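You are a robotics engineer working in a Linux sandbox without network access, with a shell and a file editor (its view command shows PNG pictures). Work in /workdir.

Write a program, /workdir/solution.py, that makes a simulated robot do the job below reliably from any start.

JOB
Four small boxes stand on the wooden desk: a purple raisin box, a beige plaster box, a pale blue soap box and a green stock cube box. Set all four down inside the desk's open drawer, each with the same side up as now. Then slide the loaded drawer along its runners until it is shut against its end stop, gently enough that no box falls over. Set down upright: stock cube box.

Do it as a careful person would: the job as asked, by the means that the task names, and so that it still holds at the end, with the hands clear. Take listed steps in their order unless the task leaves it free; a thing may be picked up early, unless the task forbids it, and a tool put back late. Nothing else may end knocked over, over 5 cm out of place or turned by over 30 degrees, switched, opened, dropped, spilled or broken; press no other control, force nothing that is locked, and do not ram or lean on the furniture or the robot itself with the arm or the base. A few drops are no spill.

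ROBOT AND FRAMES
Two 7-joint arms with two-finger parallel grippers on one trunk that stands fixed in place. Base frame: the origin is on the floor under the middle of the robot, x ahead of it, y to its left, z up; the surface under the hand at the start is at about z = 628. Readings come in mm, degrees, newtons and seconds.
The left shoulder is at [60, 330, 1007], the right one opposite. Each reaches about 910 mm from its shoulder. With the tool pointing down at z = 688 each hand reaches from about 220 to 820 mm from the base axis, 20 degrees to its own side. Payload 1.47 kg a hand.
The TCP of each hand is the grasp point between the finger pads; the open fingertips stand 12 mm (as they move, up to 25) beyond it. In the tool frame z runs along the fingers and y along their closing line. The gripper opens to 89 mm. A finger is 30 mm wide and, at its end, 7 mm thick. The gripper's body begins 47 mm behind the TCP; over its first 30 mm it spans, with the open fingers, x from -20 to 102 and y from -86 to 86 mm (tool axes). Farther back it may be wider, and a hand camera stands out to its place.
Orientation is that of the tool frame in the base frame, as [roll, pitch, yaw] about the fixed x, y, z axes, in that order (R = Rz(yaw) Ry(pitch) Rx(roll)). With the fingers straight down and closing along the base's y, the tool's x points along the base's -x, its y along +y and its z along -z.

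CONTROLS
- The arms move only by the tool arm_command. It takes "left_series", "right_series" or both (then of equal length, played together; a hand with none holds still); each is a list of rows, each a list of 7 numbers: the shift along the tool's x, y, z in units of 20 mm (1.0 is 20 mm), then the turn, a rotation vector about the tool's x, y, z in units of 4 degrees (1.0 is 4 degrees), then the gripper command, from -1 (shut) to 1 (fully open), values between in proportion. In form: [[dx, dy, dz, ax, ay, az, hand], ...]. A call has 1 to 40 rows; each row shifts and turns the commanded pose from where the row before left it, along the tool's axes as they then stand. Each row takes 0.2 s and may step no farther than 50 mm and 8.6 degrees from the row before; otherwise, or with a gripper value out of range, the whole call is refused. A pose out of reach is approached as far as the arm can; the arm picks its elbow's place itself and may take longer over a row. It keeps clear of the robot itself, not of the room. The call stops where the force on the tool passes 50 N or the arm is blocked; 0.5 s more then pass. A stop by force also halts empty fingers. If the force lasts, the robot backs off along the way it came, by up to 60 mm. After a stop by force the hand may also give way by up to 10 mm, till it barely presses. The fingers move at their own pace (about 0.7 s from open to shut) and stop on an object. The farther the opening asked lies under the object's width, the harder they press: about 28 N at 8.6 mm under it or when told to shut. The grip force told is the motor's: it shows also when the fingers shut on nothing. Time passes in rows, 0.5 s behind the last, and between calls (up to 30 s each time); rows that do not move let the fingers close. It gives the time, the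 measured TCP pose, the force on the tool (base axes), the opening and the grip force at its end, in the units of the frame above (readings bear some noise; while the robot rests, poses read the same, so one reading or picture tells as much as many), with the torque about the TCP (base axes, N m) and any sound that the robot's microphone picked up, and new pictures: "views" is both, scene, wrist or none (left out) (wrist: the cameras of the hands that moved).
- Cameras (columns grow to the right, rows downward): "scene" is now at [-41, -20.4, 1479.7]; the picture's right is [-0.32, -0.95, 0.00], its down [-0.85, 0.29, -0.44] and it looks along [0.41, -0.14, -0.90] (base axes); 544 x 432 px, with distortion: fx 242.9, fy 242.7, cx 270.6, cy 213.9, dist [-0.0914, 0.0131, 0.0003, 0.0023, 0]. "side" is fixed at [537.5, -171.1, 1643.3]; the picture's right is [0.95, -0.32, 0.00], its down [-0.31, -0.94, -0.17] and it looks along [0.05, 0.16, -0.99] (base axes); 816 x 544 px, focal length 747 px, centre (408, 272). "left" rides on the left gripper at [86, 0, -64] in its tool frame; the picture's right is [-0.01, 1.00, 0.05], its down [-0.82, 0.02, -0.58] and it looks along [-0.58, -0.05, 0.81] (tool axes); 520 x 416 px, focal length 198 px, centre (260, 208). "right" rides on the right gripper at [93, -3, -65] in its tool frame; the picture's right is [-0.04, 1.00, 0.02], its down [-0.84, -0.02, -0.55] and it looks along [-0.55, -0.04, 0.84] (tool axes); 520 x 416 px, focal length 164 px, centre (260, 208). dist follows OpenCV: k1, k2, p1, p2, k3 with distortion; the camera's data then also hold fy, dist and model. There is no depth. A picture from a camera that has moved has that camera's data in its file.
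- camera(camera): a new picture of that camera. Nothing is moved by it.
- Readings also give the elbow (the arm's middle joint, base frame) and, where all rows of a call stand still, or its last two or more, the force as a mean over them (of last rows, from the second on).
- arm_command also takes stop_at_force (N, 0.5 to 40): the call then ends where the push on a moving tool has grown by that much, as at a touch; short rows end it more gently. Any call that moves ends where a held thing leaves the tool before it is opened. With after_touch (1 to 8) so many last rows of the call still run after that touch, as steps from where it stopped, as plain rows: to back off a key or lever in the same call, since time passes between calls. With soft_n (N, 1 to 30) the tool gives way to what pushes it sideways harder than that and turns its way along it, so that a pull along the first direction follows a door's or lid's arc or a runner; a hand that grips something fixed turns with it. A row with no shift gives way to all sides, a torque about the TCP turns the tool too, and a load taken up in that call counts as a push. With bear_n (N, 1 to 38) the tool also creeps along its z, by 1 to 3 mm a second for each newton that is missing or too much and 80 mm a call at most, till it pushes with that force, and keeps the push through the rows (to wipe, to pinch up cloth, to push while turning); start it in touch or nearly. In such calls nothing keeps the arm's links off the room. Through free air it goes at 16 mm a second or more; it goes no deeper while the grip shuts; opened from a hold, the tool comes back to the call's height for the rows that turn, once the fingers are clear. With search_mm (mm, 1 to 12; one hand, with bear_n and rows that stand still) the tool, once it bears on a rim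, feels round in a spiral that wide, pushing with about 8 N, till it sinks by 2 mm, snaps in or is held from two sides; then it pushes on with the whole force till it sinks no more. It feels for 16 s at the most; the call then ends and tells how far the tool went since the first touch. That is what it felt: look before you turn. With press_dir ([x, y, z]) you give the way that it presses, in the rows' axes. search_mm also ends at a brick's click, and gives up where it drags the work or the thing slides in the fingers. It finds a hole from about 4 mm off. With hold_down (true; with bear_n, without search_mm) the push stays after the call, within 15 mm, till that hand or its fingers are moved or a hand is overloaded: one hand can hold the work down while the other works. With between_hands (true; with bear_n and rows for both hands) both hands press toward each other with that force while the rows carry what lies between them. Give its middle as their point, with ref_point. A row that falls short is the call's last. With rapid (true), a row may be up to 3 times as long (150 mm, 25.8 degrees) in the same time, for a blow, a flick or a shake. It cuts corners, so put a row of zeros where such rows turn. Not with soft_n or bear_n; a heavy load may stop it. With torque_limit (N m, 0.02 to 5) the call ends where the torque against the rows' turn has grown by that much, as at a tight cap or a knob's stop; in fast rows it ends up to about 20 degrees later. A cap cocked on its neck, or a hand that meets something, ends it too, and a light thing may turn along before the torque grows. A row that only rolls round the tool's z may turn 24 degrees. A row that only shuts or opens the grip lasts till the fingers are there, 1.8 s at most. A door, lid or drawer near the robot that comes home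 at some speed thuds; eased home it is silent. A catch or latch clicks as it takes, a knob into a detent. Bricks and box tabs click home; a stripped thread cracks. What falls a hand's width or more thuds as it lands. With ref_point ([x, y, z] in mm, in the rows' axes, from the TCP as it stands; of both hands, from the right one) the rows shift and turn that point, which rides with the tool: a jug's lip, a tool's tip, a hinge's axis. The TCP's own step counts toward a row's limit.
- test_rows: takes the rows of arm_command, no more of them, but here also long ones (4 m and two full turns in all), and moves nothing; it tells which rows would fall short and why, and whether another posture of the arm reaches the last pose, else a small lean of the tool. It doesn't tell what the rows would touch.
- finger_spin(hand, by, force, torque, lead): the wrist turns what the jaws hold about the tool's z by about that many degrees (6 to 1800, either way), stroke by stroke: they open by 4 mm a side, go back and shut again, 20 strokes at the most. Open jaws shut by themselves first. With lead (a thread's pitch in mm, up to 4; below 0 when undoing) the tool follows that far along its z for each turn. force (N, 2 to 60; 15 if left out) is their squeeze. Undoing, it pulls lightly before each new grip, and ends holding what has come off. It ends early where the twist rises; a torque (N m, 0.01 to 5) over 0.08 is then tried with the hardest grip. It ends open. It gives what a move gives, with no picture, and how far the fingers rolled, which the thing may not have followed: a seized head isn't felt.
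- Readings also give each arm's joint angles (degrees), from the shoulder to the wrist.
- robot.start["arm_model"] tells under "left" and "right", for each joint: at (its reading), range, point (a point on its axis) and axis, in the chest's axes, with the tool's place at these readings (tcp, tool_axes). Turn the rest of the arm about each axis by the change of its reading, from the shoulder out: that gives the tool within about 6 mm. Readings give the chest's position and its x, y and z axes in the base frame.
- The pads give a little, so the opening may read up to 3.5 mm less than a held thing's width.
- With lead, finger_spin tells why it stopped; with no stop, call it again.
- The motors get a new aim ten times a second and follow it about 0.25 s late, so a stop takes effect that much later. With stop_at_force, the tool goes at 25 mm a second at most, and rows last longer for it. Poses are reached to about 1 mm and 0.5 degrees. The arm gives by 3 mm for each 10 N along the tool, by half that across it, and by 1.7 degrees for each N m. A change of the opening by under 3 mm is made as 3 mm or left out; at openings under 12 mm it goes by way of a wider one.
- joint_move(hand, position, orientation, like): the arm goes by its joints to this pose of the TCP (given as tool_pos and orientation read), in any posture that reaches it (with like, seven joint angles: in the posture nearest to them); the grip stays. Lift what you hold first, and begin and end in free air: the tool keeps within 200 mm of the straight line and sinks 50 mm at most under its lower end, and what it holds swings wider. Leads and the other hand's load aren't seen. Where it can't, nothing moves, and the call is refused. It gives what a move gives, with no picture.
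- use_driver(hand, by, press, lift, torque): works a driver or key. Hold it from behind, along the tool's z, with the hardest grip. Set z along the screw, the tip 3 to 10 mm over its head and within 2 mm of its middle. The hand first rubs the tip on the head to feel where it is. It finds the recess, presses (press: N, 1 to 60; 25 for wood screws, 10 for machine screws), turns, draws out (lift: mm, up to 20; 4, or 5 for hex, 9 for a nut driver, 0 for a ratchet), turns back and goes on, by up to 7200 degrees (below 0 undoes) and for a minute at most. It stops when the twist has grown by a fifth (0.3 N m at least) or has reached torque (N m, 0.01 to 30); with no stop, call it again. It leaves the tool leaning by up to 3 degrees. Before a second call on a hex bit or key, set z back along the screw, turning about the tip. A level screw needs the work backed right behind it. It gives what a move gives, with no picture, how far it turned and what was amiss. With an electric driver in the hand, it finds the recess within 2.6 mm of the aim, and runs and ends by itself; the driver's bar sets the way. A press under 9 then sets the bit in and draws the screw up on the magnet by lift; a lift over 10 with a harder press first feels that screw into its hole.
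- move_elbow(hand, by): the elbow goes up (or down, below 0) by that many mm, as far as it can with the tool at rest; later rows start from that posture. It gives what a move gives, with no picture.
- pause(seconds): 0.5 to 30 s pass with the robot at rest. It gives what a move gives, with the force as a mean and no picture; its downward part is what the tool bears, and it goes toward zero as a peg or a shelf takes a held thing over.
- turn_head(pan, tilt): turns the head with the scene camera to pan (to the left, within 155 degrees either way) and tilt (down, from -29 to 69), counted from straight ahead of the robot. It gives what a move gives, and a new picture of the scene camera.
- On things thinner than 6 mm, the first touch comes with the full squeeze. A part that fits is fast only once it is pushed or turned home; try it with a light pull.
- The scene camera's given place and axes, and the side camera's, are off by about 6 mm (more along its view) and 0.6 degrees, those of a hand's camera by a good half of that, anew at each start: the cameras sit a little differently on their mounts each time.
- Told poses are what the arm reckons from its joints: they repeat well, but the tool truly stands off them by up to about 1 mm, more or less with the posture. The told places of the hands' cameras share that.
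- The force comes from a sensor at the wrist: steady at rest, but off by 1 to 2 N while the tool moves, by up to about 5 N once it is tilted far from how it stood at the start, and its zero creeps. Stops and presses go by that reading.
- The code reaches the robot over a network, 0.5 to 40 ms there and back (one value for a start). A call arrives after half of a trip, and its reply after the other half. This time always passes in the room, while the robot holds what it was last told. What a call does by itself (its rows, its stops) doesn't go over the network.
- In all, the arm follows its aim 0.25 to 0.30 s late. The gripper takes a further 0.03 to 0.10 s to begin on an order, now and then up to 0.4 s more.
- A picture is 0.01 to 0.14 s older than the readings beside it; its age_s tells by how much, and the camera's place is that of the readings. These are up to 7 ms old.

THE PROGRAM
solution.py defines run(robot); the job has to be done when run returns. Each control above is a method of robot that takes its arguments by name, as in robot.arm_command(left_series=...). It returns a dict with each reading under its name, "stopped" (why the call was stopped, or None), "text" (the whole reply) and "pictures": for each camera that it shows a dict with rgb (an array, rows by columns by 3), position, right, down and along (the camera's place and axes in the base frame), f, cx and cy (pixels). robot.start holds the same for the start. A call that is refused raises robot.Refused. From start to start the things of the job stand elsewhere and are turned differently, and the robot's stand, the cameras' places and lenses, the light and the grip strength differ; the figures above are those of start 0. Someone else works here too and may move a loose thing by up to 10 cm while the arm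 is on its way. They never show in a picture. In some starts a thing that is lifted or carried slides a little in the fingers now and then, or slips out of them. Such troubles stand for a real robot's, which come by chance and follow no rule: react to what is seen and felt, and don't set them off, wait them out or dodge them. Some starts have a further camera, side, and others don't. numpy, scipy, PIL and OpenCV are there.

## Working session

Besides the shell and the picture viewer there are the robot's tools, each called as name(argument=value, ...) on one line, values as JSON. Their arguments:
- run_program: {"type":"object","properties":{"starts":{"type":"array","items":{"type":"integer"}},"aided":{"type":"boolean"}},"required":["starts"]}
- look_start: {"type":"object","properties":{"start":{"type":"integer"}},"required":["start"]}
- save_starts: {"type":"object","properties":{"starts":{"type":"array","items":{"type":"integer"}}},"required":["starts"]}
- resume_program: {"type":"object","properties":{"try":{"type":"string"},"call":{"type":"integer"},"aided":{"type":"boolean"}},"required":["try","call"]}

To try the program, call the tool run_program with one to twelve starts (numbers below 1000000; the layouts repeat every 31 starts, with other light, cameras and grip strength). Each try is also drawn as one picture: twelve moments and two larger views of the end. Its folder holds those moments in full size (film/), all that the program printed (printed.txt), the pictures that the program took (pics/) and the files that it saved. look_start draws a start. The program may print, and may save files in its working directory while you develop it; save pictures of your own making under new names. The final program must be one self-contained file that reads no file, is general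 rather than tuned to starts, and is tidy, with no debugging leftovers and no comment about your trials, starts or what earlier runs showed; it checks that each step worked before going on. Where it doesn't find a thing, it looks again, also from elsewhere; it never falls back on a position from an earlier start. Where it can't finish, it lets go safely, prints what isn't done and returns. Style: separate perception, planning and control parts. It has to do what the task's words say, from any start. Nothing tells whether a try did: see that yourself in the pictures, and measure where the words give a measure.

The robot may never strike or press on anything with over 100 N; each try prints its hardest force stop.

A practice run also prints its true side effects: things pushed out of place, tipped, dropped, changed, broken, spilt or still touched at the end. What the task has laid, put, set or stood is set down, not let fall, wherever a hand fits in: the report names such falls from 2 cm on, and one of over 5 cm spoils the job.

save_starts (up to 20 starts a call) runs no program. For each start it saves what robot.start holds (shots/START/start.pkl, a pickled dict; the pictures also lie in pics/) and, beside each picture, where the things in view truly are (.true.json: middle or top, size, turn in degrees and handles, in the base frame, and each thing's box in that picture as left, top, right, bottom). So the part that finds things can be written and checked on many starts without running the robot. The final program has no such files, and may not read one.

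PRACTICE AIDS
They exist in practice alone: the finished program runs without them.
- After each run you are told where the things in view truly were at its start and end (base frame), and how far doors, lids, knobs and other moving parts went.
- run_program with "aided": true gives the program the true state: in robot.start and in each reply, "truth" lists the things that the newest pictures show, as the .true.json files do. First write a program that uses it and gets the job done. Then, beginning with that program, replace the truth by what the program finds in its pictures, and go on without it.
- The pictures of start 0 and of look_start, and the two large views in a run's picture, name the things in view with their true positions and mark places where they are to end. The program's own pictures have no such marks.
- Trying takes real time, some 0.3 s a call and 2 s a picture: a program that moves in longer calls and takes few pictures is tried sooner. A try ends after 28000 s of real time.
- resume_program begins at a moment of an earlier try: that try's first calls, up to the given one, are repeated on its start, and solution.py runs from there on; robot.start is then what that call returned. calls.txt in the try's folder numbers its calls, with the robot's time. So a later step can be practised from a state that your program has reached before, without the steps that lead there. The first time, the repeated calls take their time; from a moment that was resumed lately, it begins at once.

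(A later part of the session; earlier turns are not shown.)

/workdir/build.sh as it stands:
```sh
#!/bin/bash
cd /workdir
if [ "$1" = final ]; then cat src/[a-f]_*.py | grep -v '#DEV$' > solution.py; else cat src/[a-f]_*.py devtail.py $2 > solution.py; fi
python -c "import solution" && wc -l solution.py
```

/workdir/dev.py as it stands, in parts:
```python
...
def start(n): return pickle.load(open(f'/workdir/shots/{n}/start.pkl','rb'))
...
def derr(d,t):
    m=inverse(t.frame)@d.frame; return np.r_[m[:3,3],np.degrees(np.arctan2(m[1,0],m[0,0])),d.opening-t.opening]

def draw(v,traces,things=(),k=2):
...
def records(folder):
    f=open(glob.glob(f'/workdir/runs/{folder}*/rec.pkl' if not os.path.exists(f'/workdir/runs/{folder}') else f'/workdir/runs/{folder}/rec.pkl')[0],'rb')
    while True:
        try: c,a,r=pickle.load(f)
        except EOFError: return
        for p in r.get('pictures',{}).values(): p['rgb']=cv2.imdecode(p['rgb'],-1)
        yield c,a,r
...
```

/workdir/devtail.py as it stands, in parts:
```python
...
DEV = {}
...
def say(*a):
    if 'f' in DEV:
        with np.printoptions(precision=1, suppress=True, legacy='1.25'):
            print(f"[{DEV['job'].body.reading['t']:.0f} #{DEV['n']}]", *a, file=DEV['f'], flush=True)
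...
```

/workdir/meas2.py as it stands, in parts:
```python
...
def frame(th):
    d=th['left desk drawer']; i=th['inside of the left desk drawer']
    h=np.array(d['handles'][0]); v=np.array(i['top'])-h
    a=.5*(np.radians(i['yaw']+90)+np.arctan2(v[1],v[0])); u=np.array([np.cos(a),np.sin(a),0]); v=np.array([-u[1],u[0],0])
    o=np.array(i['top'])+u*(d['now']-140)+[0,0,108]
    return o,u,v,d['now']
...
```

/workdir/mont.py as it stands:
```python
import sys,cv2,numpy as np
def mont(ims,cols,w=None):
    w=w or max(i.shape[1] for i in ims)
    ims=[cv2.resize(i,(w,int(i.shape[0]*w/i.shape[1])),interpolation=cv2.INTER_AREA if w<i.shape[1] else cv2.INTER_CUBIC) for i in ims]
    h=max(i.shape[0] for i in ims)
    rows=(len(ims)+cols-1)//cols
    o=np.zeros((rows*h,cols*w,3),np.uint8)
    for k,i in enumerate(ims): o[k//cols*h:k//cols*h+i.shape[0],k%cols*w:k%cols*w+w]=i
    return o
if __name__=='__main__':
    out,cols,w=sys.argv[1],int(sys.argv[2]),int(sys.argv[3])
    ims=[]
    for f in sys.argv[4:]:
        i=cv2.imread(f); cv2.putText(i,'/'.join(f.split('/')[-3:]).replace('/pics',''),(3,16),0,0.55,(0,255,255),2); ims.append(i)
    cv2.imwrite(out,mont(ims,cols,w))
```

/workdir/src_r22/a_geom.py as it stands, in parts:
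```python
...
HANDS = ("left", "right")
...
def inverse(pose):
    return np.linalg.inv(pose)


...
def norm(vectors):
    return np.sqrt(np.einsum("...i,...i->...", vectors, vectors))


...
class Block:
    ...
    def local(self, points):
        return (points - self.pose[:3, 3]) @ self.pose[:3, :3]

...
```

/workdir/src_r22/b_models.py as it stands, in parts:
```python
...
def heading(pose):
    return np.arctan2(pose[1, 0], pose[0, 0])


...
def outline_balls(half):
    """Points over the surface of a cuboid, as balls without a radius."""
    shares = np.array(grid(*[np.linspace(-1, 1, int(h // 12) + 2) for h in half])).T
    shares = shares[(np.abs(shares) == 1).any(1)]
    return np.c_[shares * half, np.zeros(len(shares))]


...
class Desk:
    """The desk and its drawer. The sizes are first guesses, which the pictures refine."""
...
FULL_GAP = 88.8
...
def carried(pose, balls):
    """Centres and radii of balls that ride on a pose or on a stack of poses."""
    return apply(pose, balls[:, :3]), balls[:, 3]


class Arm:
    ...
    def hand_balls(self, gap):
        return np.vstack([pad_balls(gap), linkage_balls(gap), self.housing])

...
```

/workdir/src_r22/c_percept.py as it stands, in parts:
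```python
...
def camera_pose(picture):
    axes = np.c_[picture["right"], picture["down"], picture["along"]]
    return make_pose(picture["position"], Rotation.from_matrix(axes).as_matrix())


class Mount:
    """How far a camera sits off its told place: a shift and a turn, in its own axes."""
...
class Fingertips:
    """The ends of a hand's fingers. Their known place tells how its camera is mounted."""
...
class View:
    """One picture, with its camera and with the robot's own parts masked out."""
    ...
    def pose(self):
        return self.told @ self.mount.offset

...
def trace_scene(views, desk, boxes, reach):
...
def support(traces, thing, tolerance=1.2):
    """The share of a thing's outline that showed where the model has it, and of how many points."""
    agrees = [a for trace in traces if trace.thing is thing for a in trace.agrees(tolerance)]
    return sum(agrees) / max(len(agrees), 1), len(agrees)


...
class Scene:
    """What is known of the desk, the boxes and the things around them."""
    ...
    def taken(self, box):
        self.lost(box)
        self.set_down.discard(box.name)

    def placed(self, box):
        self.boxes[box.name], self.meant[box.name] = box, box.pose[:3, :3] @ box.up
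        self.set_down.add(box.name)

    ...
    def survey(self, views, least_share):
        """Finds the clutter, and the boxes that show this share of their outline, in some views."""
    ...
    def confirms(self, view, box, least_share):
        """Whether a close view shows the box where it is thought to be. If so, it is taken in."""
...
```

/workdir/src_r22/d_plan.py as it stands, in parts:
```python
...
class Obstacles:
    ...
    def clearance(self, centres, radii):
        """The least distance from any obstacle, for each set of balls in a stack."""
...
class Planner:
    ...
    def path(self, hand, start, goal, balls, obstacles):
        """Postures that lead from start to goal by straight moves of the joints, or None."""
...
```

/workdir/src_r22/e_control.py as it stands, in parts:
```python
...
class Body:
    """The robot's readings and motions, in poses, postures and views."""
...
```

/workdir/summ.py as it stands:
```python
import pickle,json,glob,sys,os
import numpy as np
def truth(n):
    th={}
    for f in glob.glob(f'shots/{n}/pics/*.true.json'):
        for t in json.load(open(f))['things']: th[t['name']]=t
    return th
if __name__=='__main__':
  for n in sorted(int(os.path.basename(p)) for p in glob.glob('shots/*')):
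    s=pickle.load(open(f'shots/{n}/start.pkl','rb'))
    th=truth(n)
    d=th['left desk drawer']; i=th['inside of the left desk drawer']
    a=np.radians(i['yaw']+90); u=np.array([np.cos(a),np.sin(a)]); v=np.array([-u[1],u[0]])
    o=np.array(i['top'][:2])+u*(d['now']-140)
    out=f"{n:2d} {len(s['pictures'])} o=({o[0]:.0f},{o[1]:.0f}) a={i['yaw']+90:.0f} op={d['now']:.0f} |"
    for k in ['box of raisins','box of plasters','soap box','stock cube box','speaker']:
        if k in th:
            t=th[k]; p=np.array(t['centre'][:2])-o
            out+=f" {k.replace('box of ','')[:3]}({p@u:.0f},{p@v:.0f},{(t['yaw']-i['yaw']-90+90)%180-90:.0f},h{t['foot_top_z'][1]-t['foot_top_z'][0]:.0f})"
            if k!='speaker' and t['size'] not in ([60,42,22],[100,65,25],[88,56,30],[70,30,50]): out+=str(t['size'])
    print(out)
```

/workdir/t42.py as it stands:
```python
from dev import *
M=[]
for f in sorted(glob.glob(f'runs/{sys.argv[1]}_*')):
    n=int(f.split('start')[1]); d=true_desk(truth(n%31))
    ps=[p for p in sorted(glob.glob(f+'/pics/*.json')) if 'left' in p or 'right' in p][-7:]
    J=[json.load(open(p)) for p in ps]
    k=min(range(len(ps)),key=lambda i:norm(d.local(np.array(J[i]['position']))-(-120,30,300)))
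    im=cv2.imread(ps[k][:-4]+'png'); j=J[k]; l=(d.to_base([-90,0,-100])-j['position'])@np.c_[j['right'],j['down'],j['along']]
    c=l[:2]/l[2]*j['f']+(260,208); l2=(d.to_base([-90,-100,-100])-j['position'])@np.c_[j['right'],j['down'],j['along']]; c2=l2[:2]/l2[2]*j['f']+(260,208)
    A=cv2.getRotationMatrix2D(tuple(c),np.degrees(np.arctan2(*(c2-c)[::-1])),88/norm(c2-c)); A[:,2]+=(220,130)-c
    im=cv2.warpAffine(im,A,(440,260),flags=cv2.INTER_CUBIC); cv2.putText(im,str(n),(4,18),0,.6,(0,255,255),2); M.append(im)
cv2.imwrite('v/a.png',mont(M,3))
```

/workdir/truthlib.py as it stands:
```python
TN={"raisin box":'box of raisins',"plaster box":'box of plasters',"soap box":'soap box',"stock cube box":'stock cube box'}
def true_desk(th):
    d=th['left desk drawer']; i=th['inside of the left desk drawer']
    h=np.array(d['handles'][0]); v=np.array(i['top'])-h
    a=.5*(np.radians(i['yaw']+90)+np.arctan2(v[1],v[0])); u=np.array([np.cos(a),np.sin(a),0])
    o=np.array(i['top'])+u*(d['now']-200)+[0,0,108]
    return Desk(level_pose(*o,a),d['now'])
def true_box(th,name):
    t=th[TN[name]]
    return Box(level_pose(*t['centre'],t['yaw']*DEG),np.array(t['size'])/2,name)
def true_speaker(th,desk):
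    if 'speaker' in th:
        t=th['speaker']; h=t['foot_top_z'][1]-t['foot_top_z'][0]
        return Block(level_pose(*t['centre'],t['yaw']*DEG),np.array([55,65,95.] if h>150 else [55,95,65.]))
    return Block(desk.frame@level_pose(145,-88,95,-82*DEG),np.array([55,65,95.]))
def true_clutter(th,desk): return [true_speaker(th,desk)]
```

run_program(starts=[332,333,334,335,336,337,338,339,340])

```text
start 332: the program ran to its end; ended at 294 s after 160 calls; force stops 0; side effects: none; picture: runs/025_start332/film.png
truly, at the start (base frame, mm): box of raisins middle [690.0, 543.0, 759.0], turned 20.0 degrees; inside of the left desk drawer top [736.0, 228.0, 640.0], turned -1.0 degrees; box of plasters middle [611.0, 435.0, 760.0], turned -91.0 degrees; soap box middle [745.0, 385.0, 763.0], turned 89.0 degrees; stock cube box middle [512.0, 462.0, 773.0], turned -31.0 degrees; left desk drawer middle [735.0, 219.0, 655.0], slid to 292.2 (shut 0.0, open 300.0)
truly, at the end (base frame, mm): box of raisins middle [769.0, 462.0, 651.0], turned -1.0 degrees; box of plasters middle [632.0, 537.0, 652.0], turned -91.0 degrees; soap box middle [737.0, 551.0, 655.0], turned 89.0 degrees; stock cube box middle [647.0, 424.0, 665.0], turned -91.0 degrees; left desk drawer middle [740.0, 511.0, 655.0], slid to -0.0 (shut 0.0, open 300.0)
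truly, parts that move: left desk drawer slides from 0 (shut) to 300 (open) mm: 292.2 at the start, -0 to 292.2 on the way, -0 at the end
Looking again, as the raisin box does not show where it was expected.
All four boxes are in the shut drawer.

start 333: the program ran to its end; ended at 263 s after 134 calls; force stops 0; side effects: none; picture: runs/025_start333/film.png
truly, at the start (base frame, mm): box of raisins middle [763.0, 125.0, 755.0], turned 67.0 degrees; inside of the left desk drawer top [651.0, -101.0, 636.0], turned -46.0 degrees; box of plasters middle [699.0, 46.0, 756.0], turned 48.0 degrees; soap box middle [703.0, -61.0, 759.0], turned 44.0 degrees; stock cube box middle [595.0, 102.0, 769.0], turned 151.0 degrees; left desk drawer middle [645.0, -107.0, 651.0], slid to 200.0 (shut 0.0, open 300.0)
truly, at the end (base frame, mm): box of raisins middle [630.0, 38.0, 647.0], turned 134.0 degrees; box of plasters middle [727.0, -13.0, 648.0], turned -136.0 degrees; soap box middle [809.0, -85.0, 651.0], turned 44.0 degrees; stock cube box middle [685.0, 80.0, 661.0], turned 44.0 degrees; left desk drawer middle [789.0, 32.0, 651.0], slid to -0.0 (shut 0.0, open 300.0); living room door lever middle [152.0, 744.0, 1024.0], turned to -0.0 degrees (shut 0.0, open 40.0)
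truly, parts that move: left desk drawer slides from 0 (shut) to 300 (open) mm: 200 at the start, -0 to 200 on the way, -0 at the end; living room door lever turns from 0 (shut) to 40 (open) degrees: -0 at the start, -0 to -0 on the way, -0 at the end
All four boxes are in the shut drawer.

start 334: the program ran to its end; ended at 408 s after 230 calls; force stops 0; side effects: none; picture: runs/025_start334/film.png
truly, at the start (base frame, mm): box of raisins middle [683.0, 85.0, 755.0], turned -88.0 degrees; inside of the left desk drawer top [503.0, -116.0, 636.0], turned -90.0 degrees; box of plasters middle [776.0, 83.0, 756.0], turned 72.0 degrees; soap box middle [625.0, -123.0, 759.0], turned 0.0 degrees; stock cube box middle [728.0, -84.0, 769.0], turned -78.0 degrees; left desk drawer middle [495.0, -116.0, 650.0], slid to 256.3 (shut 0.0, open 300.0); speaker middle [705.0, -202.0, 809.0], turned -82.0 degrees; storage box lid middle [720.0, -397.0, 900.0], turned -90.0 degrees; storage box middle [720.0, -397.0, 819.0], turned -90.0 degrees
truly, at the end (base frame, mm): box of raisins middle [661.0, -222.0, 647.0], turned 0.0 degrees; box of plasters middle [710.0, -121.0, 648.0], turned -90.0 degrees; soap box middle [740.0, -6.0, 651.0], turned 0.0 degrees; stock cube box middle [732.0, -236.0, 661.0], turned -90.0 degrees; left desk drawer middle [751.0, -115.0, 650.0], slid to -0.0 (shut 0.0, open 300.0); storage box lid middle [720.0, -397.0, 900.0], turned -90.0 degrees
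truly, parts that move: left desk drawer slides from 0 (shut) to 300 (open) mm: 256.3 at the start, -0 to 256.3 on the way, -0 at the end
Looking again, as the plaster box slipped out of the fingers.
Looking again, as the soap box slipped out of the fingers.
All four boxes are in the shut drawer.

start 335: the program ran to its end; ended at 278 s after 150 calls; force stops 0; side effects: none; picture: runs/025_start335/film.png
truly, at the start (base frame, mm): box of raisins middle [517.0, 519.0, 759.0], turned -18.0 degrees; inside of the left desk drawer top [781.0, 384.0, 640.0], turned 7.0 degrees; box of plasters middle [675.0, 493.0, 760.0], turned 22.0 degrees; soap box middle [771.0, 529.0, 763.0], turned 97.0 degrees; stock cube box middle [606.0, 605.0, 773.0], turned 64.0 degrees; left desk drawer middle [781.0, 376.0, 655.0], slid to 279.7 (shut 0.0, open 300.0)
truly, at the end (base frame, mm): box of raisins middle [661.0, 546.0, 651.0], turned -84.0 degrees; box of plasters middle [638.0, 639.0, 652.0], turned -84.0 degrees; soap box middle [865.0, 648.0, 655.0], turned 7.0 degrees; stock cube box middle [730.0, 590.0, 665.0], turned 6.0 degrees; left desk drawer middle [749.0, 654.0, 655.0], slid to -0.0 (shut 0.0, open 300.0)
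truly, parts that move: left desk drawer slides from 0 (shut) to 300 (open) mm: 279.7 at the start, -0 to 279.7 on the way, -0 at the end
Looking again, as the raisin box does not show where it was expected.
All four boxes are in the shut drawer.

start 336: the program ran to its end; ended at 289 s after 151 calls; force stops 0; side effects: none; picture: runs/025_start336/film.png
truly, at the start (base frame, mm): box of raisins middle [670.0, 190.0, 747.0], turned -162.0 degrees; inside of the left desk drawer top [534.0, -21.0, 628.0], turned -86.0 degrees; box of plasters middle [798.0, 44.0, 748.0], turned 80.0 degrees; soap box middle [695.0, 27.0, 751.0], turned -83.0 degrees; stock cube box middle [737.0, 190.0, 761.0], turned 86.0 degrees; left desk drawer middle [525.0, -22.0, 643.0], slid to 294.2 (shut 0.0, open 300.0)
truly, at the end (base frame, mm): box of raisins middle [731.0, -12.0, 639.0], turned -176.0 degrees; box of plasters middle [813.0, 50.0, 640.0], turned 93.0 degrees; soap box middle [817.0, -137.0, 643.0], turned -86.0 degrees; stock cube box middle [738.0, -88.0, 653.0], turned 4.0 degrees; left desk drawer middle [819.0, -2.0, 643.0], slid to -0.0 (shut 0.0, open 300.0)
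truly, parts that move: left desk drawer slides from 0 (shut) to 300 (open) mm: 294.2 at the start, -0 to 294.2 on the way, -0 at the end; right desk drawer slides from 0 (shut) to 300 (open) mm: -0 at the start, -0 to -0 on the way, -0 at the end
All four boxes are in the shut drawer.

start 337: the program ran to its end; ended at 303 s after 160 calls; force stops 0; side effects: none; picture: runs/025_start337/film.png
truly, at the start (base frame, mm): box of raisins middle [847.0, 199.0, 742.0], turned 31.0 degrees; inside of the left desk drawer top [573.0, -40.0, 623.0], turned -84.0 degrees; box of plasters middle [816.0, 34.0, 743.0], turned 101.0 degrees; soap box middle [681.0, 22.0, 746.0], turned 90.0 degrees; stock cube box middle [692.0, 141.0, 756.0], turned 103.0 degrees; left desk drawer middle [564.0, -41.0, 638.0], slid to 210.2 (shut 0.0, open 300.0); storage box lid middle [773.0, -302.0, 887.0], turned -84.0 degrees; speaker middle [738.0, -105.0, 796.0], turned -85.0 degrees; storage box middle [773.0, -302.0, 806.0], turned -84.0 degrees
truly, at the end (base frame, mm): box of raisins middle [695.0, -101.0, 634.0], turned -114.0 degrees; box of plasters middle [729.0, -26.0, 646.0], turned 123.0 degrees; soap box middle [693.0, 110.0, 638.0], turned 126.0 degrees; stock cube box middle [701.0, -163.0, 648.0], turned 21.0 degrees; left desk drawer middle [773.0, -18.0, 638.0], slid to -0.0 (shut 0.0, open 300.0)
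truly, parts that move: left desk drawer slides from 0 (shut) to 300 (open) mm: 210.2 at the start, -0 to 210.2 on the way, -0 at the end; right desk drawer slides from 0 (shut) to 300 (open) mm: -0 at the start, -0 to -0 on the way, -0 at the end
Looking again, as the stock cube box does not show where it was expected.
All four boxes are in the shut drawer.

start 338: the program ran to its end; ended at 345 s after 182 calls; force stops 0; side effects: none; picture: runs/025_start338/film.png
truly, at the start (base frame, mm): box of raisins middle [820.0, -103.0, 761.0], turned 88.0 degrees; inside of the left desk drawer top [681.0, -353.0, 642.0], turned -49.0 degrees; box of plasters middle [639.0, -77.0, 762.0], turned -102.0 degrees; soap box middle [752.0, -234.0, 765.0], turned 87.0 degrees; stock cube box middle [789.0, 19.0, 775.0], turned 28.0 degrees; left desk drawer middle [675.0, -359.0, 657.0], slid to 291.7 (shut 0.0, open 300.0)
truly, at the end (base frame, mm): box of raisins middle [966.0, -315.0, 653.0], turned 41.0 degrees; box of plasters middle [824.0, -153.0, 654.0], turned -139.0 degrees; soap box middle [939.0, -223.0, 657.0], turned 71.0 degrees; stock cube box middle [809.0, -52.0, 667.0], turned 131.0 degrees; left desk drawer middle [894.0, -167.0, 657.0], slid to -0.0 (shut 0.0, open 300.0)
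truly, parts that move: left desk drawer slides from 0 (shut) to 300 (open) mm: 291.7 at the start, -0 to 291.7 on the way, -0 at the end
Looking again, as the soap box slipped out of the fingers.
All four boxes are in the shut drawer.

start 339: the program ran to its end; ended at 296 s after 163 calls; force stops 0; side effects: none; picture: runs/025_start339/film.png
truly, at the start (base frame, mm): box of raisins middle [384.0, 705.0, 745.0], turned 90.0 degrees; inside of the left desk drawer top [483.0, 431.0, 626.0], turned -42.0 degrees; box of plasters middle [562.0, 644.0, 747.0], turned -150.0 degrees; soap box middle [567.0, 516.0, 749.0], turned 48.0 degrees; stock cube box middle [500.0, 743.0, 759.0], turned -110.0 degrees; left desk drawer middle [477.0, 425.0, 641.0], slid to 253.9 (shut 0.0, open 300.0)
truly, at the end (base frame, mm): box of raisins middle [588.0, 547.0, 637.0], turned 48.0 degrees; box of plasters middle [676.0, 486.0, 639.0], turned -132.0 degrees; soap box middle [544.0, 653.0, 641.0], turned 138.0 degrees; stock cube box middle [624.0, 596.0, 651.0], turned -42.0 degrees; left desk drawer middle [646.0, 615.0, 641.0], slid to -0.0 (shut 0.0, open 300.0)
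truly, parts that move: left desk drawer slides from 0 (shut) to 300 (open) mm: 253.9 at the start, -0 to 253.9 on the way, -0 at the end
Looking again, as the plaster box does not show where it was expected.
All four boxes are in the shut drawer.

start 340: the program ran to its end; ended at 327 s after 172 calls; force stops 0; side effects: none; picture: runs/025_start340/film.png
truly, at the start (base frame, mm): box of raisins middle [673.0, -40.0, 760.0], turned 69.0 degrees; inside of the left desk drawer top [765.0, -211.0, 641.0], turned -45.0 degrees; box of plasters middle [845.0, 115.0, 762.0], turned 26.0 degrees; soap box middle [816.0, -170.0, 764.0], turned 45.0 degrees; stock cube box middle [769.0, -87.0, 774.0], turned 45.0 degrees; left desk drawer middle [759.0, -217.0, 656.0], slid to 200.0 (shut 0.0, open 300.0)
truly, at the end (base frame, mm): box of raisins middle [962.0, -222.0, 652.0], turned -1.0 degrees; box of plasters middle [776.0, -39.0, 654.0], turned 0.0 degrees; soap box middle [889.0, -179.0, 656.0], turned 45.0 degrees; stock cube box middle [817.0, -121.0, 666.0], turned 45.0 degrees; left desk drawer middle [900.0, -76.0, 656.0], slid to -0.0 (shut 0.0, open 300.0)
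truly, parts that move: left desk drawer slides from 0 (shut) to 300 (open) mm: 200 at the start, -0 to 200 on the way, -0 at the end; right desk drawer slides from 0 (shut) to 300 (open) mm: -0 at the start, -0 to -0 on the way, -0 at the end
Looking again, as the raisin box does not show where it was expected.
All four boxes are in the shut drawer.
```

```bash
cd /workdir && python t42.py 025; ls runs/025_start337/pics/*.png | tail -14 | xargs -n1 basename | tr '\n' ' '; tail -50 runs/025_start337/calls.txt | tr '\n' ';'
```

```text
080_left.png 085_left.png 091_left.png 106_left.png 113_left.png 119_left.png 132_left.png 139_left.png 145_left.png 158_left.png 162_left.png 165_left.png 168_left.png 187_left.png 111 201.5 s joint_move;112 202.9 s joint_move;113 203.9 s pause;114 203.9 s camera;115 206.2 s arm_command;116 207.0 s arm_command;117 210.1 s arm_command;118 211.1 s pause;119 211.1 s camera;120 212.9 s arm_command;121 214.0 s arm_command;122 215.6 s arm_command;123 223.3 s arm_command;124 229.3 s arm_command;125 230.4 s arm_command;126 231.5 s arm_command;127 233.6 s arm_command;128 234.7 s arm_command;129 235.8 s pause;130 235.8 s camera;131 238.1 s joint_move;132 239.7 s joint_move;133 240.7 s pause;134 240.7 s camera;135 242.3 s joint_move;136 243.3 s pause;137 243.3 s camera;138 245.9 s joint_move;139 246.9 s pause;140 246.9 s camera;141 262.7 s arm_command;142 264.5 s joint_move;143 265.8 s joint_move;144 267.0 s joint_move;145 268.0 s joint_move;146 269.0 s arm_command;147 271.1 s arm_command;148 275.6 s arm_command;149 279.9 s arm_command;150 285.9 s arm_command;151 289.4 s arm_command;152 291.1 s arm_command;153 292.8 s arm_command;154 295.6 s joint_move;155 296.6 s pause;156 296.6 s camera;157 298.0 s arm_command;158 299.9 s joint_move;159 301.4 s joint_move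;160 302.8 s joint_move;
```

View /workdir/v/a.png

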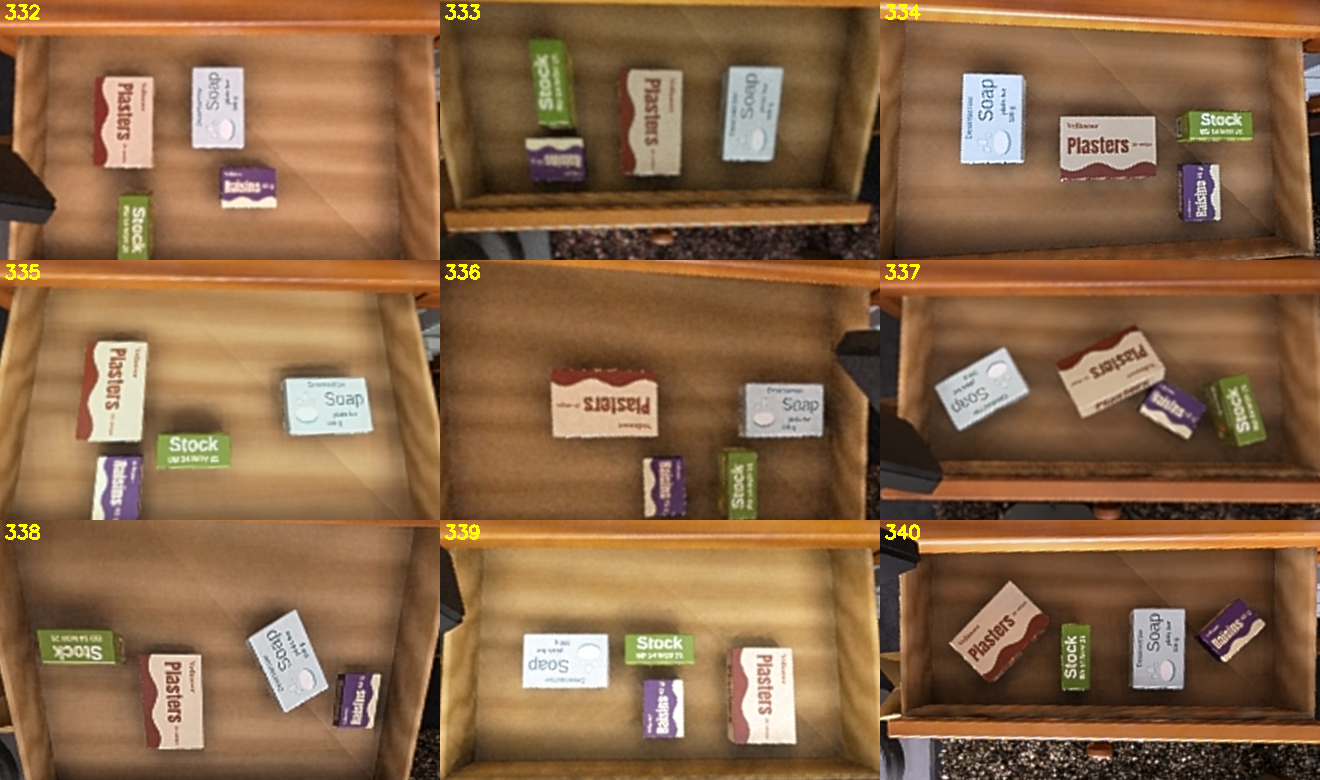

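```bash
cd /workdir && ./build.sh dev && python - <<'E'
import cv2
from mont import mont
M=[]
for n in (132,139,145,158,162,165,168):
    im=cv2.imread(f'runs/025_start337/pics/{n}_left.png'); cv2.putText(im,str(n),(4,18),0,.6,(0,255,255),2); M.append(im)
cv2.imwrite('v/a.png',mont(M[:6],3))
E
```

```text
2518 solution.py
```

View /workdir/v/a.png

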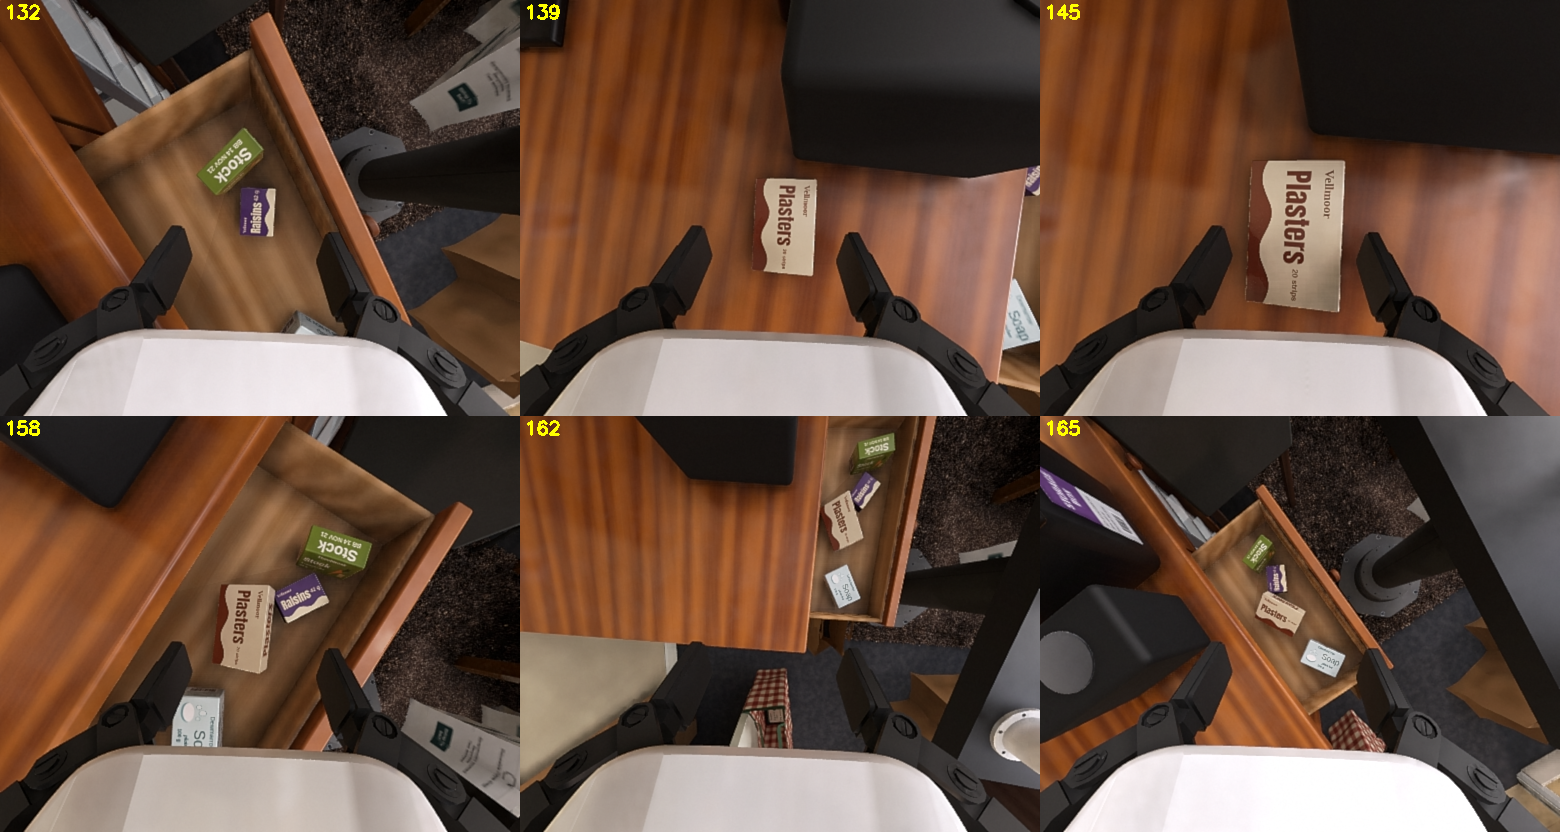

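run_program(starts=[337], aided=true)

```text
start 337: the program ran to its end; ended at 304 s after 160 calls; force stops 0; side effects: none; picture: runs/026_start337/film.png
truly, at the start (base frame, mm): box of raisins middle [847.0, 199.0, 742.0], turned 31.0 degrees; inside of the left desk drawer top [573.0, -40.0, 623.0], turned -84.0 degrees; box of plasters middle [816.0, 34.0, 743.0], turned 101.0 degrees; soap box middle [681.0, 22.0, 746.0], turned 90.0 degrees; stock cube box middle [692.0, 141.0, 756.0], turned 103.0 degrees; left desk drawer middle [564.0, -41.0, 638.0], slid to 210.2 (shut 0.0, open 300.0); storage box lid middle [773.0, -302.0, 887.0], turned -84.0 degrees; speaker middle [738.0, -105.0, 796.0], turned -85.0 degrees; storage box middle [773.0, -302.0, 806.0], turned -84.0 degrees
truly, at the end (base frame, mm): box of raisins middle [739.0, -35.0, 634.0], turned 51.0 degrees; box of plasters middle [706.0, -132.0, 635.0], turned 6.0 degrees; soap box middle [694.0, 111.0, 638.0], turned 126.0 degrees; stock cube box middle [678.0, 29.0, 648.0], turned -38.0 degrees; left desk drawer middle [773.0, -18.0, 638.0], slid to -0.0 (shut 0.0, open 300.0)
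truly, parts that move: left desk drawer slides from 0 (shut) to 300 (open) mm: 210.2 at the start, -0 to 210.2 on the way, -0 at the end
All four boxes are in the shut drawer.
```

```bash
cd /workdir && cat >> dev.py <<'E'
def pic_views(folder):
    """Hand views of a run without a record."""
    out={}; mounts={h:Mount(2,.22) for h in HANDS}; n=int(folder.split('start')[1])
    st=next(records(sorted(glob.glob(f'/workdir/runs/*_start{n}/rec.pkl'))[-1].split('/')[-2]))[2] if glob.glob(f'/workdir/runs/*_start{n}/rec.pkl') else start(n)
    B=Body(NS(start=st))
    for p in sorted(glob.glob(f'/workdir/runs/{folder}/pics/*.png')):
        k,h=os.path.basename(p)[:-4].split('_')
        if h not in HANDS: continue
        j=json.load(open(p[:-3]+'json')); j.setdefault('cx',260); j.setdefault('cy',208); j['rgb']=cv2.imread(p)[...,::-1]
        tool=camera_pose(j)@inverse(B.arms[h].lens)
        v=View(j,mounts[h],np.column_stack(carried(tool,B.arms[h].hand_balls(FULL_GAP))),Fingertips(tool,FULL_GAP)); v.tool=tool; v.camera=h; out[int(k)]=v
    return B,out
E
cat > t43.py <<'E'
from dev import *
B,V=pic_views('025_start337'); print({k:v.camera[0] for k,v in V.items()})
DEV.update(f=sys.stdout,job=NS(body=B),n=0)
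t=true_desk(truth(337%31)); sc=Scene(); sc.desk=Desk(t.frame,t.opening); ks=sorted(V)[1:4]
sc.survey([V[k] for k in ks],.7); d=sc.desk
b=sc.boxes['plaster box']
for k in (139,145): sc.confirms(V[k],b,.6)
load=inverse(V[145].tool)@b.pose; print('load',load[:3,3])
T=V[158].tool@load; print('above',d.local(T[:3,3])); T[2,3]=d.frame[2,3]+d.floor+b.half[2]
planned=replace(b); planned.measures=np.r_[T[:2,3],d.frame[2,3]+d.floor,heading(T),0,0,b.half]
for x in list(sc.boxes.values()): sc.taken(x)
W=[V[k] for k in (162,165,168)]
sc.survey(W,.7)
real=sc.boxes.get('plaster box'); print('real in tool', real and (real.middle-planned.middle)@V[158].tool[:3,:3], 'gap to raisin', Obstacles([sc.boxes['raisin box']]).clearance(*carried(planned.pose[None],outline_balls(planned.half))))
sc.placed(planned); p0=replace(planned); print(sc.confirms(V[158],planned,.7), d.local(planned.middle),2*planned.half)
tr=trace_scene(W,d,list(sc.boxes.values()),4); print([(b.name,support(tr,b,2.5),support(tr,b)) for b in sc.boxes.values()])
tr+=trace_scene([V[158]],d,list(sc.boxes.values()),3)
cv2.imwrite('v/a.png',mont([draw(V[158],tr,[p0],3)[300:900,500:1200],draw(V[165],tr,[],5)[650:1250,850:1550]],2))
E
python t43.py | cut -c1-260
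```

```text
{0: 'r', 10: 'l', 13: 'l', 18: 'l', 22: 'l', 28: 'l', 36: 'l', 40: 'l', 45: 'l', 48: 'l', 52: 'l', 55: 'l', 59: 'l', 65: 'l', 80: 'l', 85: 'l', 91: 'l', 106: 'l', 113: 'l', 119: 'l', 132: 'l', 139: 'l', 145: 'l', 158: 'l', 162: 'l', 165: 'l', 168: 'l', 187: 'l
[0 #0] found raisin box False 1.0 143 [287.6 207.5  10.9] [61.  43.1 21.9] 0
[0 #0] found plaster box False 0.93 207 [238.8  47.3  12.4] [100.6  65.5  24.7] 0
[0 #0] found soap box False 0.91 227 [103.   50.1  14.9] [88.2 56.3 29.7] 0
[0 #0] found stock cube box False 0.94 205 [127.7 167.1  24.9] [69.7 30.  49.8] 0
[0 #0] confirm plaster box 1.0 68 0.6
[0 #0] confirm plaster box 0.96 68 0.9
load [-1.3  0.8 25.9]
above [-87.2  -1.   -0.4]
[0 #0] found raisin box False 0.91 105 [-105.4  -73.9  -95.3] [60.  42.4 22. ] 0
[0 #0] found plaster box False 0.77 141 [-68.   -6.9 -93.7] [103.3  63.1  25.1] 0
[0 #0] found soap box False 0.97 174 [-85.  135.9 -91.4] [88.5 56.3 29.9] 0
[0 #0] found stock cube box False 0.89 161 [-106.9 -136.2  -81.6] [70.  29.8 49.5] 0
[0 #0] found plaster box False 0.81 141 [-68.   -7.  -93.8] [103.6  62.9  25.1] 0
[0 #0] side raisin box [0. 0. 1.] [([0, 0, -1], 0.0), ([0, 0, -1], 0.0), ([0, 0, 1], 0.21), ([0, 0, 1], -0.03)]
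[0 #0] side plaster box [ 0.  0. -1.] [([0, 0, -1], -0.02), ([0, 0, -1], 0.0), ([0, 0, 1], -0.07), ([0, 0, 1], -0.22)]
[0 #0] side soap box [0. 0. 1.] [([0, 0, -1], -0.01), ([0, 0, -1], -0.01), ([0, 0, 1], -0.19), ([0, 0, 1], 0.17)]
[0 #0] side stock cube box [0. 0. 1.] [([0, 0, -1], -0.04), ([0, 0, -1], -0.04), ([0, 0, 1], 0.06), ([0, 0, 1], 0.22)]
real in tool [ 13.  -13.3   7. ] gap to raisin [-10.6]
[0 #0] confirm plaster box 0.56 59 16.8
False [-86.9  -1.1 -95.7] [100.4  65.2  24.6]
[('raisin box', (np.float64(0.98), 100), (np.float64(0.95), 100)), ('plaster box', (np.float64(0.3115942028985507), 138), (np.float64(0.06521739130434782), 138)), ('soap box', (np.float64(1.0), 174), (np.float64(0.9597701149425287), 174)), ('stock cube box', (
```

View /workdir/v/a.png

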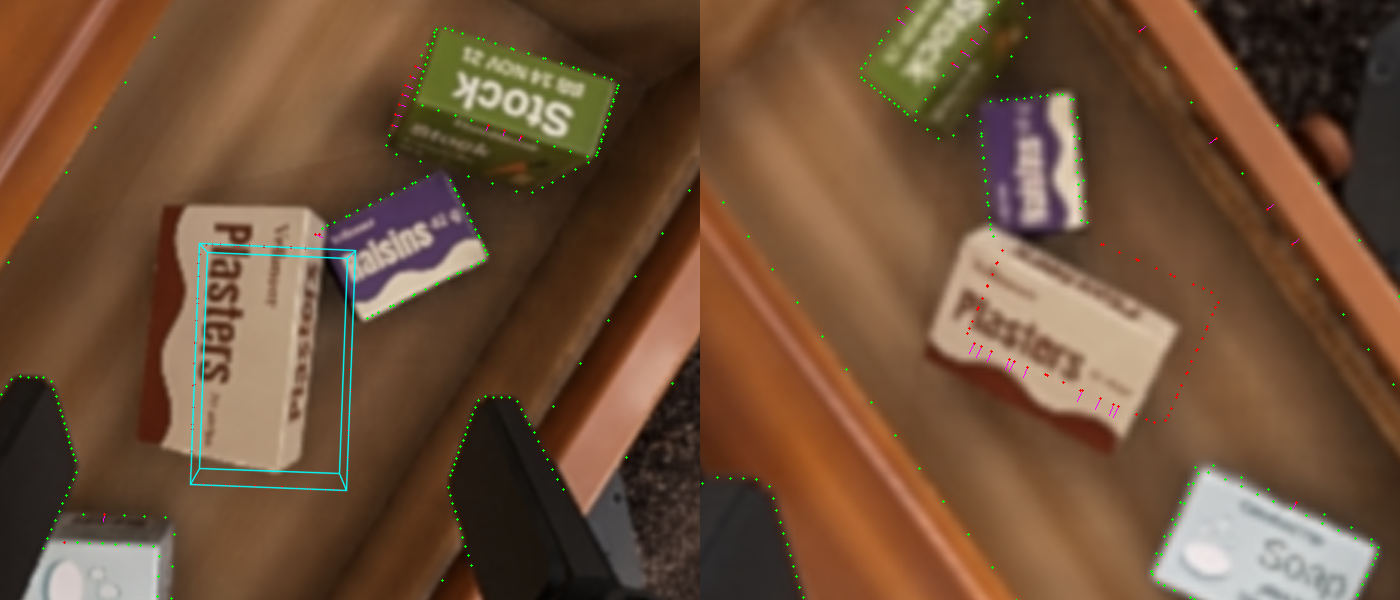

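```bash
cd /workdir && python - <<'E'
import glob,re,numpy as np
R=[]
for f in sorted(glob.glob('runs/0[12]*/say.txt')):
    h=None
    for l in open(f):
        w=l.split(); num=[float(x) for x in re.findall(r'-?\d+\.?\d*',l.split(']',1)[1])]
        if w[2]=='plan': name=w[3]; tilt=num[1]
        if w[2]=='held': h=num
        if w[2]=='set' and h: s=num[0]; R.append([f[5:17],name,tilt,h,s,None]); h=None
        if w[2]=='confirm' and R and R[-1][5] is None: R[-1][5]=num
print(len(R)); S=np.array([r[4] for r in R]); print(np.percentile(S,[0,5,25,50,75,90,95,100]))
L=np.array([np.hypot(*r[3][:2]) for r in R]); print(np.percentile(L,[50,75,90,95,100]))
for r in R:
    if r[4]>4 or np.hypot(*r[3][:2])>3.5 or r[3][3]>4: print(*r)
E
python - <<'E'
from dev import *
t=true_desk(truth(27)); 
for p in ([695,-101,634],[729,-26,646]): print(t.local(np.array(p,float))-[210.2,0,0])
E
```

```text
163
[-2.   -0.8  -0.    0.6   1.7   6.24  9.63 57.  ]
[ 0.72801099  1.16619038  1.72042538  2.02360722 19.88416455]
011_start139 raisin 0.0 [0.1, 0.1, -8.5, 0.0] 8.9 [1.0, 64.0, 1.2]
011_start143 stock 0.0 [0.2, 0.7, -29.0, 0.0] 29.1 None
011_start143 stock 0.0 [-0.3, -0.0, -18.5, 0.0] 17.6 [0.9, 80.0, 3.0]
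011_start143 plaster 14.0 [-0.2, -1.0, -10.1, 2.0] 11.3 [0.98, 80.0, 1.3]
011_start147 stock 0.0 [-0.2, 0.1, -5.9, 0.0] 6.0 [0.98, 80.0, 1.6]
011_start148 plaster 37.0 [-0.3, -0.7, -5.3, 9.0] 9.7 [1.0, 68.0, 2.6]
011_start149 soap 11.0 [0.3, -3.9, -0.3, 90.0] 0.5 [0.97, 74.0, 8.5]
011_start149 soap 69.0 [19.7, 2.7, 0.2, 0.0] -0.1 [0.39, 71.0, 0.8]
013_start147 raisin 7.0 [0.7, 0.1, -4.7, 2.0] 5.5 [1.0, 52.0, 0.7]
018_start156 stock 0.0 [-1.4, -0.8, -4.4, 0.0] 4.3 [0.95, 80.0, 1.7]
018_start156 plaster 7.0 [-0.9, -2.2, -6.3, 0.0] 6.3 [0.92, 73.0, 1.9]
018_start157 soap 14.0 [1.4, 0.6, -1.7, 2.0] 4.7 [1.0, 51.0, 0.8]
018_start160 soap 7.0 [0.4, -0.8, -4.6, 4.0] 9.0 [0.97, 73.0, 1.5]
018_start160 stock 36.0 [-0.2, -2.7, -29.1, 2.0] 29.3 None
018_start160 stock 36.0 [0.1, -1.2, -15.2, 0.0] 14.5 [1.0, 73.0, 2.5]
018_start164 stock 0.0 [0.3, 0.4, -13.8, 0.0] 14.0 [1.0, 78.0, 0.7]
018_start166 raisin 0.0 [0.6, 0.5, -4.6, 1.0] 8.5 [1.0, 74.0, 1.7]
018_start166 stock 0.0 [-0.2, -0.5, -4.9, 1.0] 5.1 [0.99, 80.0, 2.1]
020_start147 plaster 14.0 [0.5, 1.1, -7.0, 2.0] 7.9 [1.0, 72.0, 1.1]
020_start147 raisin 7.0 [-0.4, -0.5, -5.9, 2.0] 5.4 [1.0, 37.0, 0.8]
020_start147 soap 21.0 [0.8, 0.7, -4.0, 4.0] 5.9 [1.0, 68.0, 1.3]
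021_start147 soap 14.0 [2.4, -2.0, -2.7, 93.0] 2.1 [0.88, 80.0, 7.0]
021_start147 soap 36.0 [0.5, 1.3, -5.9, 177.0] 57.0 None
021_start147 soap 36.0 [0.5, 0.7, -5.6, 177.0] 56.9 [0.98, 53.0, 3.1]
021_start147 soap 11.0 [-0.1, 7.8, 0.1, 89.0] -1.1 [0.86, 80.0, 10.9]
022_start175 plaster 16.0 [-0.3, -0.4, -3.3, 8.0] 7.2 [1.0, 74.0, 1.8]
022_start176 stock 21.0 [-0.4, 0.2, -7.9, 1.0] 7.9 [1.0, 73.0, 2.0]
022_start176 plaster 22.0 [-1.7, -0.6, -7.8, 4.0] 8.9 [1.0, 72.0, 1.5]
022_start183 soap 0.0 [0.7, 0.4, -5.0, 0.0] 5.5 [1.0, 75.0, 1.1]
[-105.7  -73.9  -97. ]
[-63.8  -3.  -85. ]
```

```bash
cd /workdir && cat > t44.py <<'E'
from dev import *
B,V=pic_views('025_start337')
DEV.update(f=sys.stdout,job=NS(body=B),n=0)
t=true_desk(truth(337%31)); sc=Scene(); sc.desk=Desk(t.frame,t.opening); ks=sorted(V)[1:4]
sc.survey([V[k] for k in ks],.7); d=sc.desk
sc.survey([V[k] for k in (36,40,45,48,52,55)],.7)
for k in sorted(V)[11:]: print(k,t.local(V[k].tool[:3,3]),V[k].tool[:3,2].round(2)@t.frame[:3,:3]*10,t.local(V[k].eye))
for a,g,e in ((59,65,80),(85,91,106),(113,119,132),(139,145,158)):
    b=min(sc.boxes.values(),key=lambda b:norm(b.middle-V[g].tool[:3,3]))
    for k in (a,g): V[k].fingertips=None; sc.confirms(V[k],b,.6)
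    load=inverse(V[g].tool)@b.pose; T=V[e].tool@load; print(b.name,'above',d.local(T[:3,3]),'rise',d.local(T[:3,3])[2]-d.floor-b.half[2],'floor',d.floor,'yaw',np.degrees(heading(T)-heading(d.frame)), 'tilt',np.degrees(np.arccos(min(T[2,2],1))))
    p=replace(b); p.measures=np.r_[T[:2,3],d.frame[2,3]+d.floor,heading(T),0,0,b.half]; sc.taken(b); sc.placed(p); print(sc.confirms(V[e],p,.7),d.local(p.middle))
print(derr(d,t))
E
python t44.py | cut -c1-200 | grep -v side
```

```text
[0 #0] found raisin box False 1.0 143 [287.6 207.5  10.9] [61.  43.1 21.9] 0
[0 #0] found plaster box False 0.93 207 [238.8  47.3  12.4] [100.6  65.5  24.7] 0
[0 #0] found soap box False 0.91 227 [103.   50.1  14.9] [88.2 56.3 29.7] 0
[0 #0] found stock cube box False 0.94 205 [127.7 167.1  24.9] [69.7 30.  49.8] 0
[0 #0] found stock cube box False 0.92 330 [208.6 183.1  25. ] [69.7 30.  49.7] 0
55 [ 77.1 135.8 155. ] [ 3.2  0.1 -9.5] [ 55.6  48.8 217.5]
59 [102.3  48.9  95.5] [  0.   0. -10.] [113.5 134.3 162.7]
65 [102.9  49.8  25.7] [  0.   0. -10.] [113.3 135.2  92.9]
80 [-85.  135.3  11.8] [  0.   0. -10.] [-126.1  210.9   79. ]
85 [208.  183.6 135. ] [ 0.5 -2.4 -9.7] [222.8 118.  221. ]
91 [206.9 182.3  46.6] [ 0.5 -2.4 -9.7] [222.5 116.7 132.5]
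106 [-105.  -136.    31.8] [-2.4 -0.6 -9.7] [-170.  -151.5  118.1]
113 [278.1 201.2  94.2] [ 4.2  2.  -8.8] [319.5 218.1 193.8]
119 [277.7 202.4  31.6] [ 4.2  2.  -8.8] [319.  219.3 131.2]
132 [-99.6 -63.4  18.7] [-2.4 -4.1 -8.8] [-123.5 -100.9  118.4]
139 [235.1  59.9  97.4] [ 1.6 -5.7 -8. ] [221.8  28.1 200.9]
145 [235.   61.   33.8] [ 1.7 -5.8 -8. ] [221.   29.8 137.4]
158 [-94.1  10.8  21.3] [ 3.  -5.1 -8.1] [-80.6 -16.3 126.1]
162 [ 52.8 204.6 244.6] [ 0.4 -4.1 -9.1] [ 48.6 153.4 340.9]
165 [-89.4  57.2 198.1] [-3.  -4.4 -8.5] [-118.4   31.9  300.2]
168 [199.5 172.9 214.6] [ 1.3 -4.5 -8.9] [265.9 170.5 301.2]
187 [-118.2   11.8  121.7] [ 2.7 -0.6 -9.6] [-217.9   28.8  162.8]
[0 #0] confirm soap box 1.0 76 0.7
[0 #0] confirm soap box 1.0 80 0.8
soap box above [-84.7 136.3   1. ] rise 94.59844162792633 floor -108.46916250550115 yaw -60.36154306952309 tilt 0.22074709331710368
[0 #0] confirm soap box 1.0 74 0.8
True [-85.2 136.5 -93.6]
[0 #0] confirm stock cube box 1.0 74 0.5
[0 #0] confirm stock cube box 1.0 80 1.1
stock cube box above [-105.5 -136.3   10.1] rise 93.95234053260614 floor -108.6116336608899 yaw -164.88350284780958 tilt 0.7082333859953384
[0 #0] confirm stock cube box 0.93 74 1.5
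True [-106.6 -136.   -83.5]
[0 #0] confirm raisin box 1.0 70 0.7
[0 #0] confirm raisin box 1.0 73 1.3
raisin box above [-104.7  -71.5   -2.1] rise 95.53445505180908 floor -108.49135307782107 yaw 59.940889505213 tilt 0.15074963069687278
[0 #0] confirm raisin box 1.0 69 1.8
True [-105.4  -72.7  -97.2]
[0 #0] confirm plaster box 1.0 68 0.6
[0 #0] confirm plaster box 0.96 68 0.8
plaster box above [-87.2  -0.5  -0.2] rise 95.6725167631229 floor -108.20704514388142 yaw -59.58473939142035 tilt 8.057657304653263
[0 #0] confirm plaster box 0.47 59 16.3
False [-87.2  -0.5 -95.9]
[-0.3 -1.5 -0.2 -0.   0.8]
```

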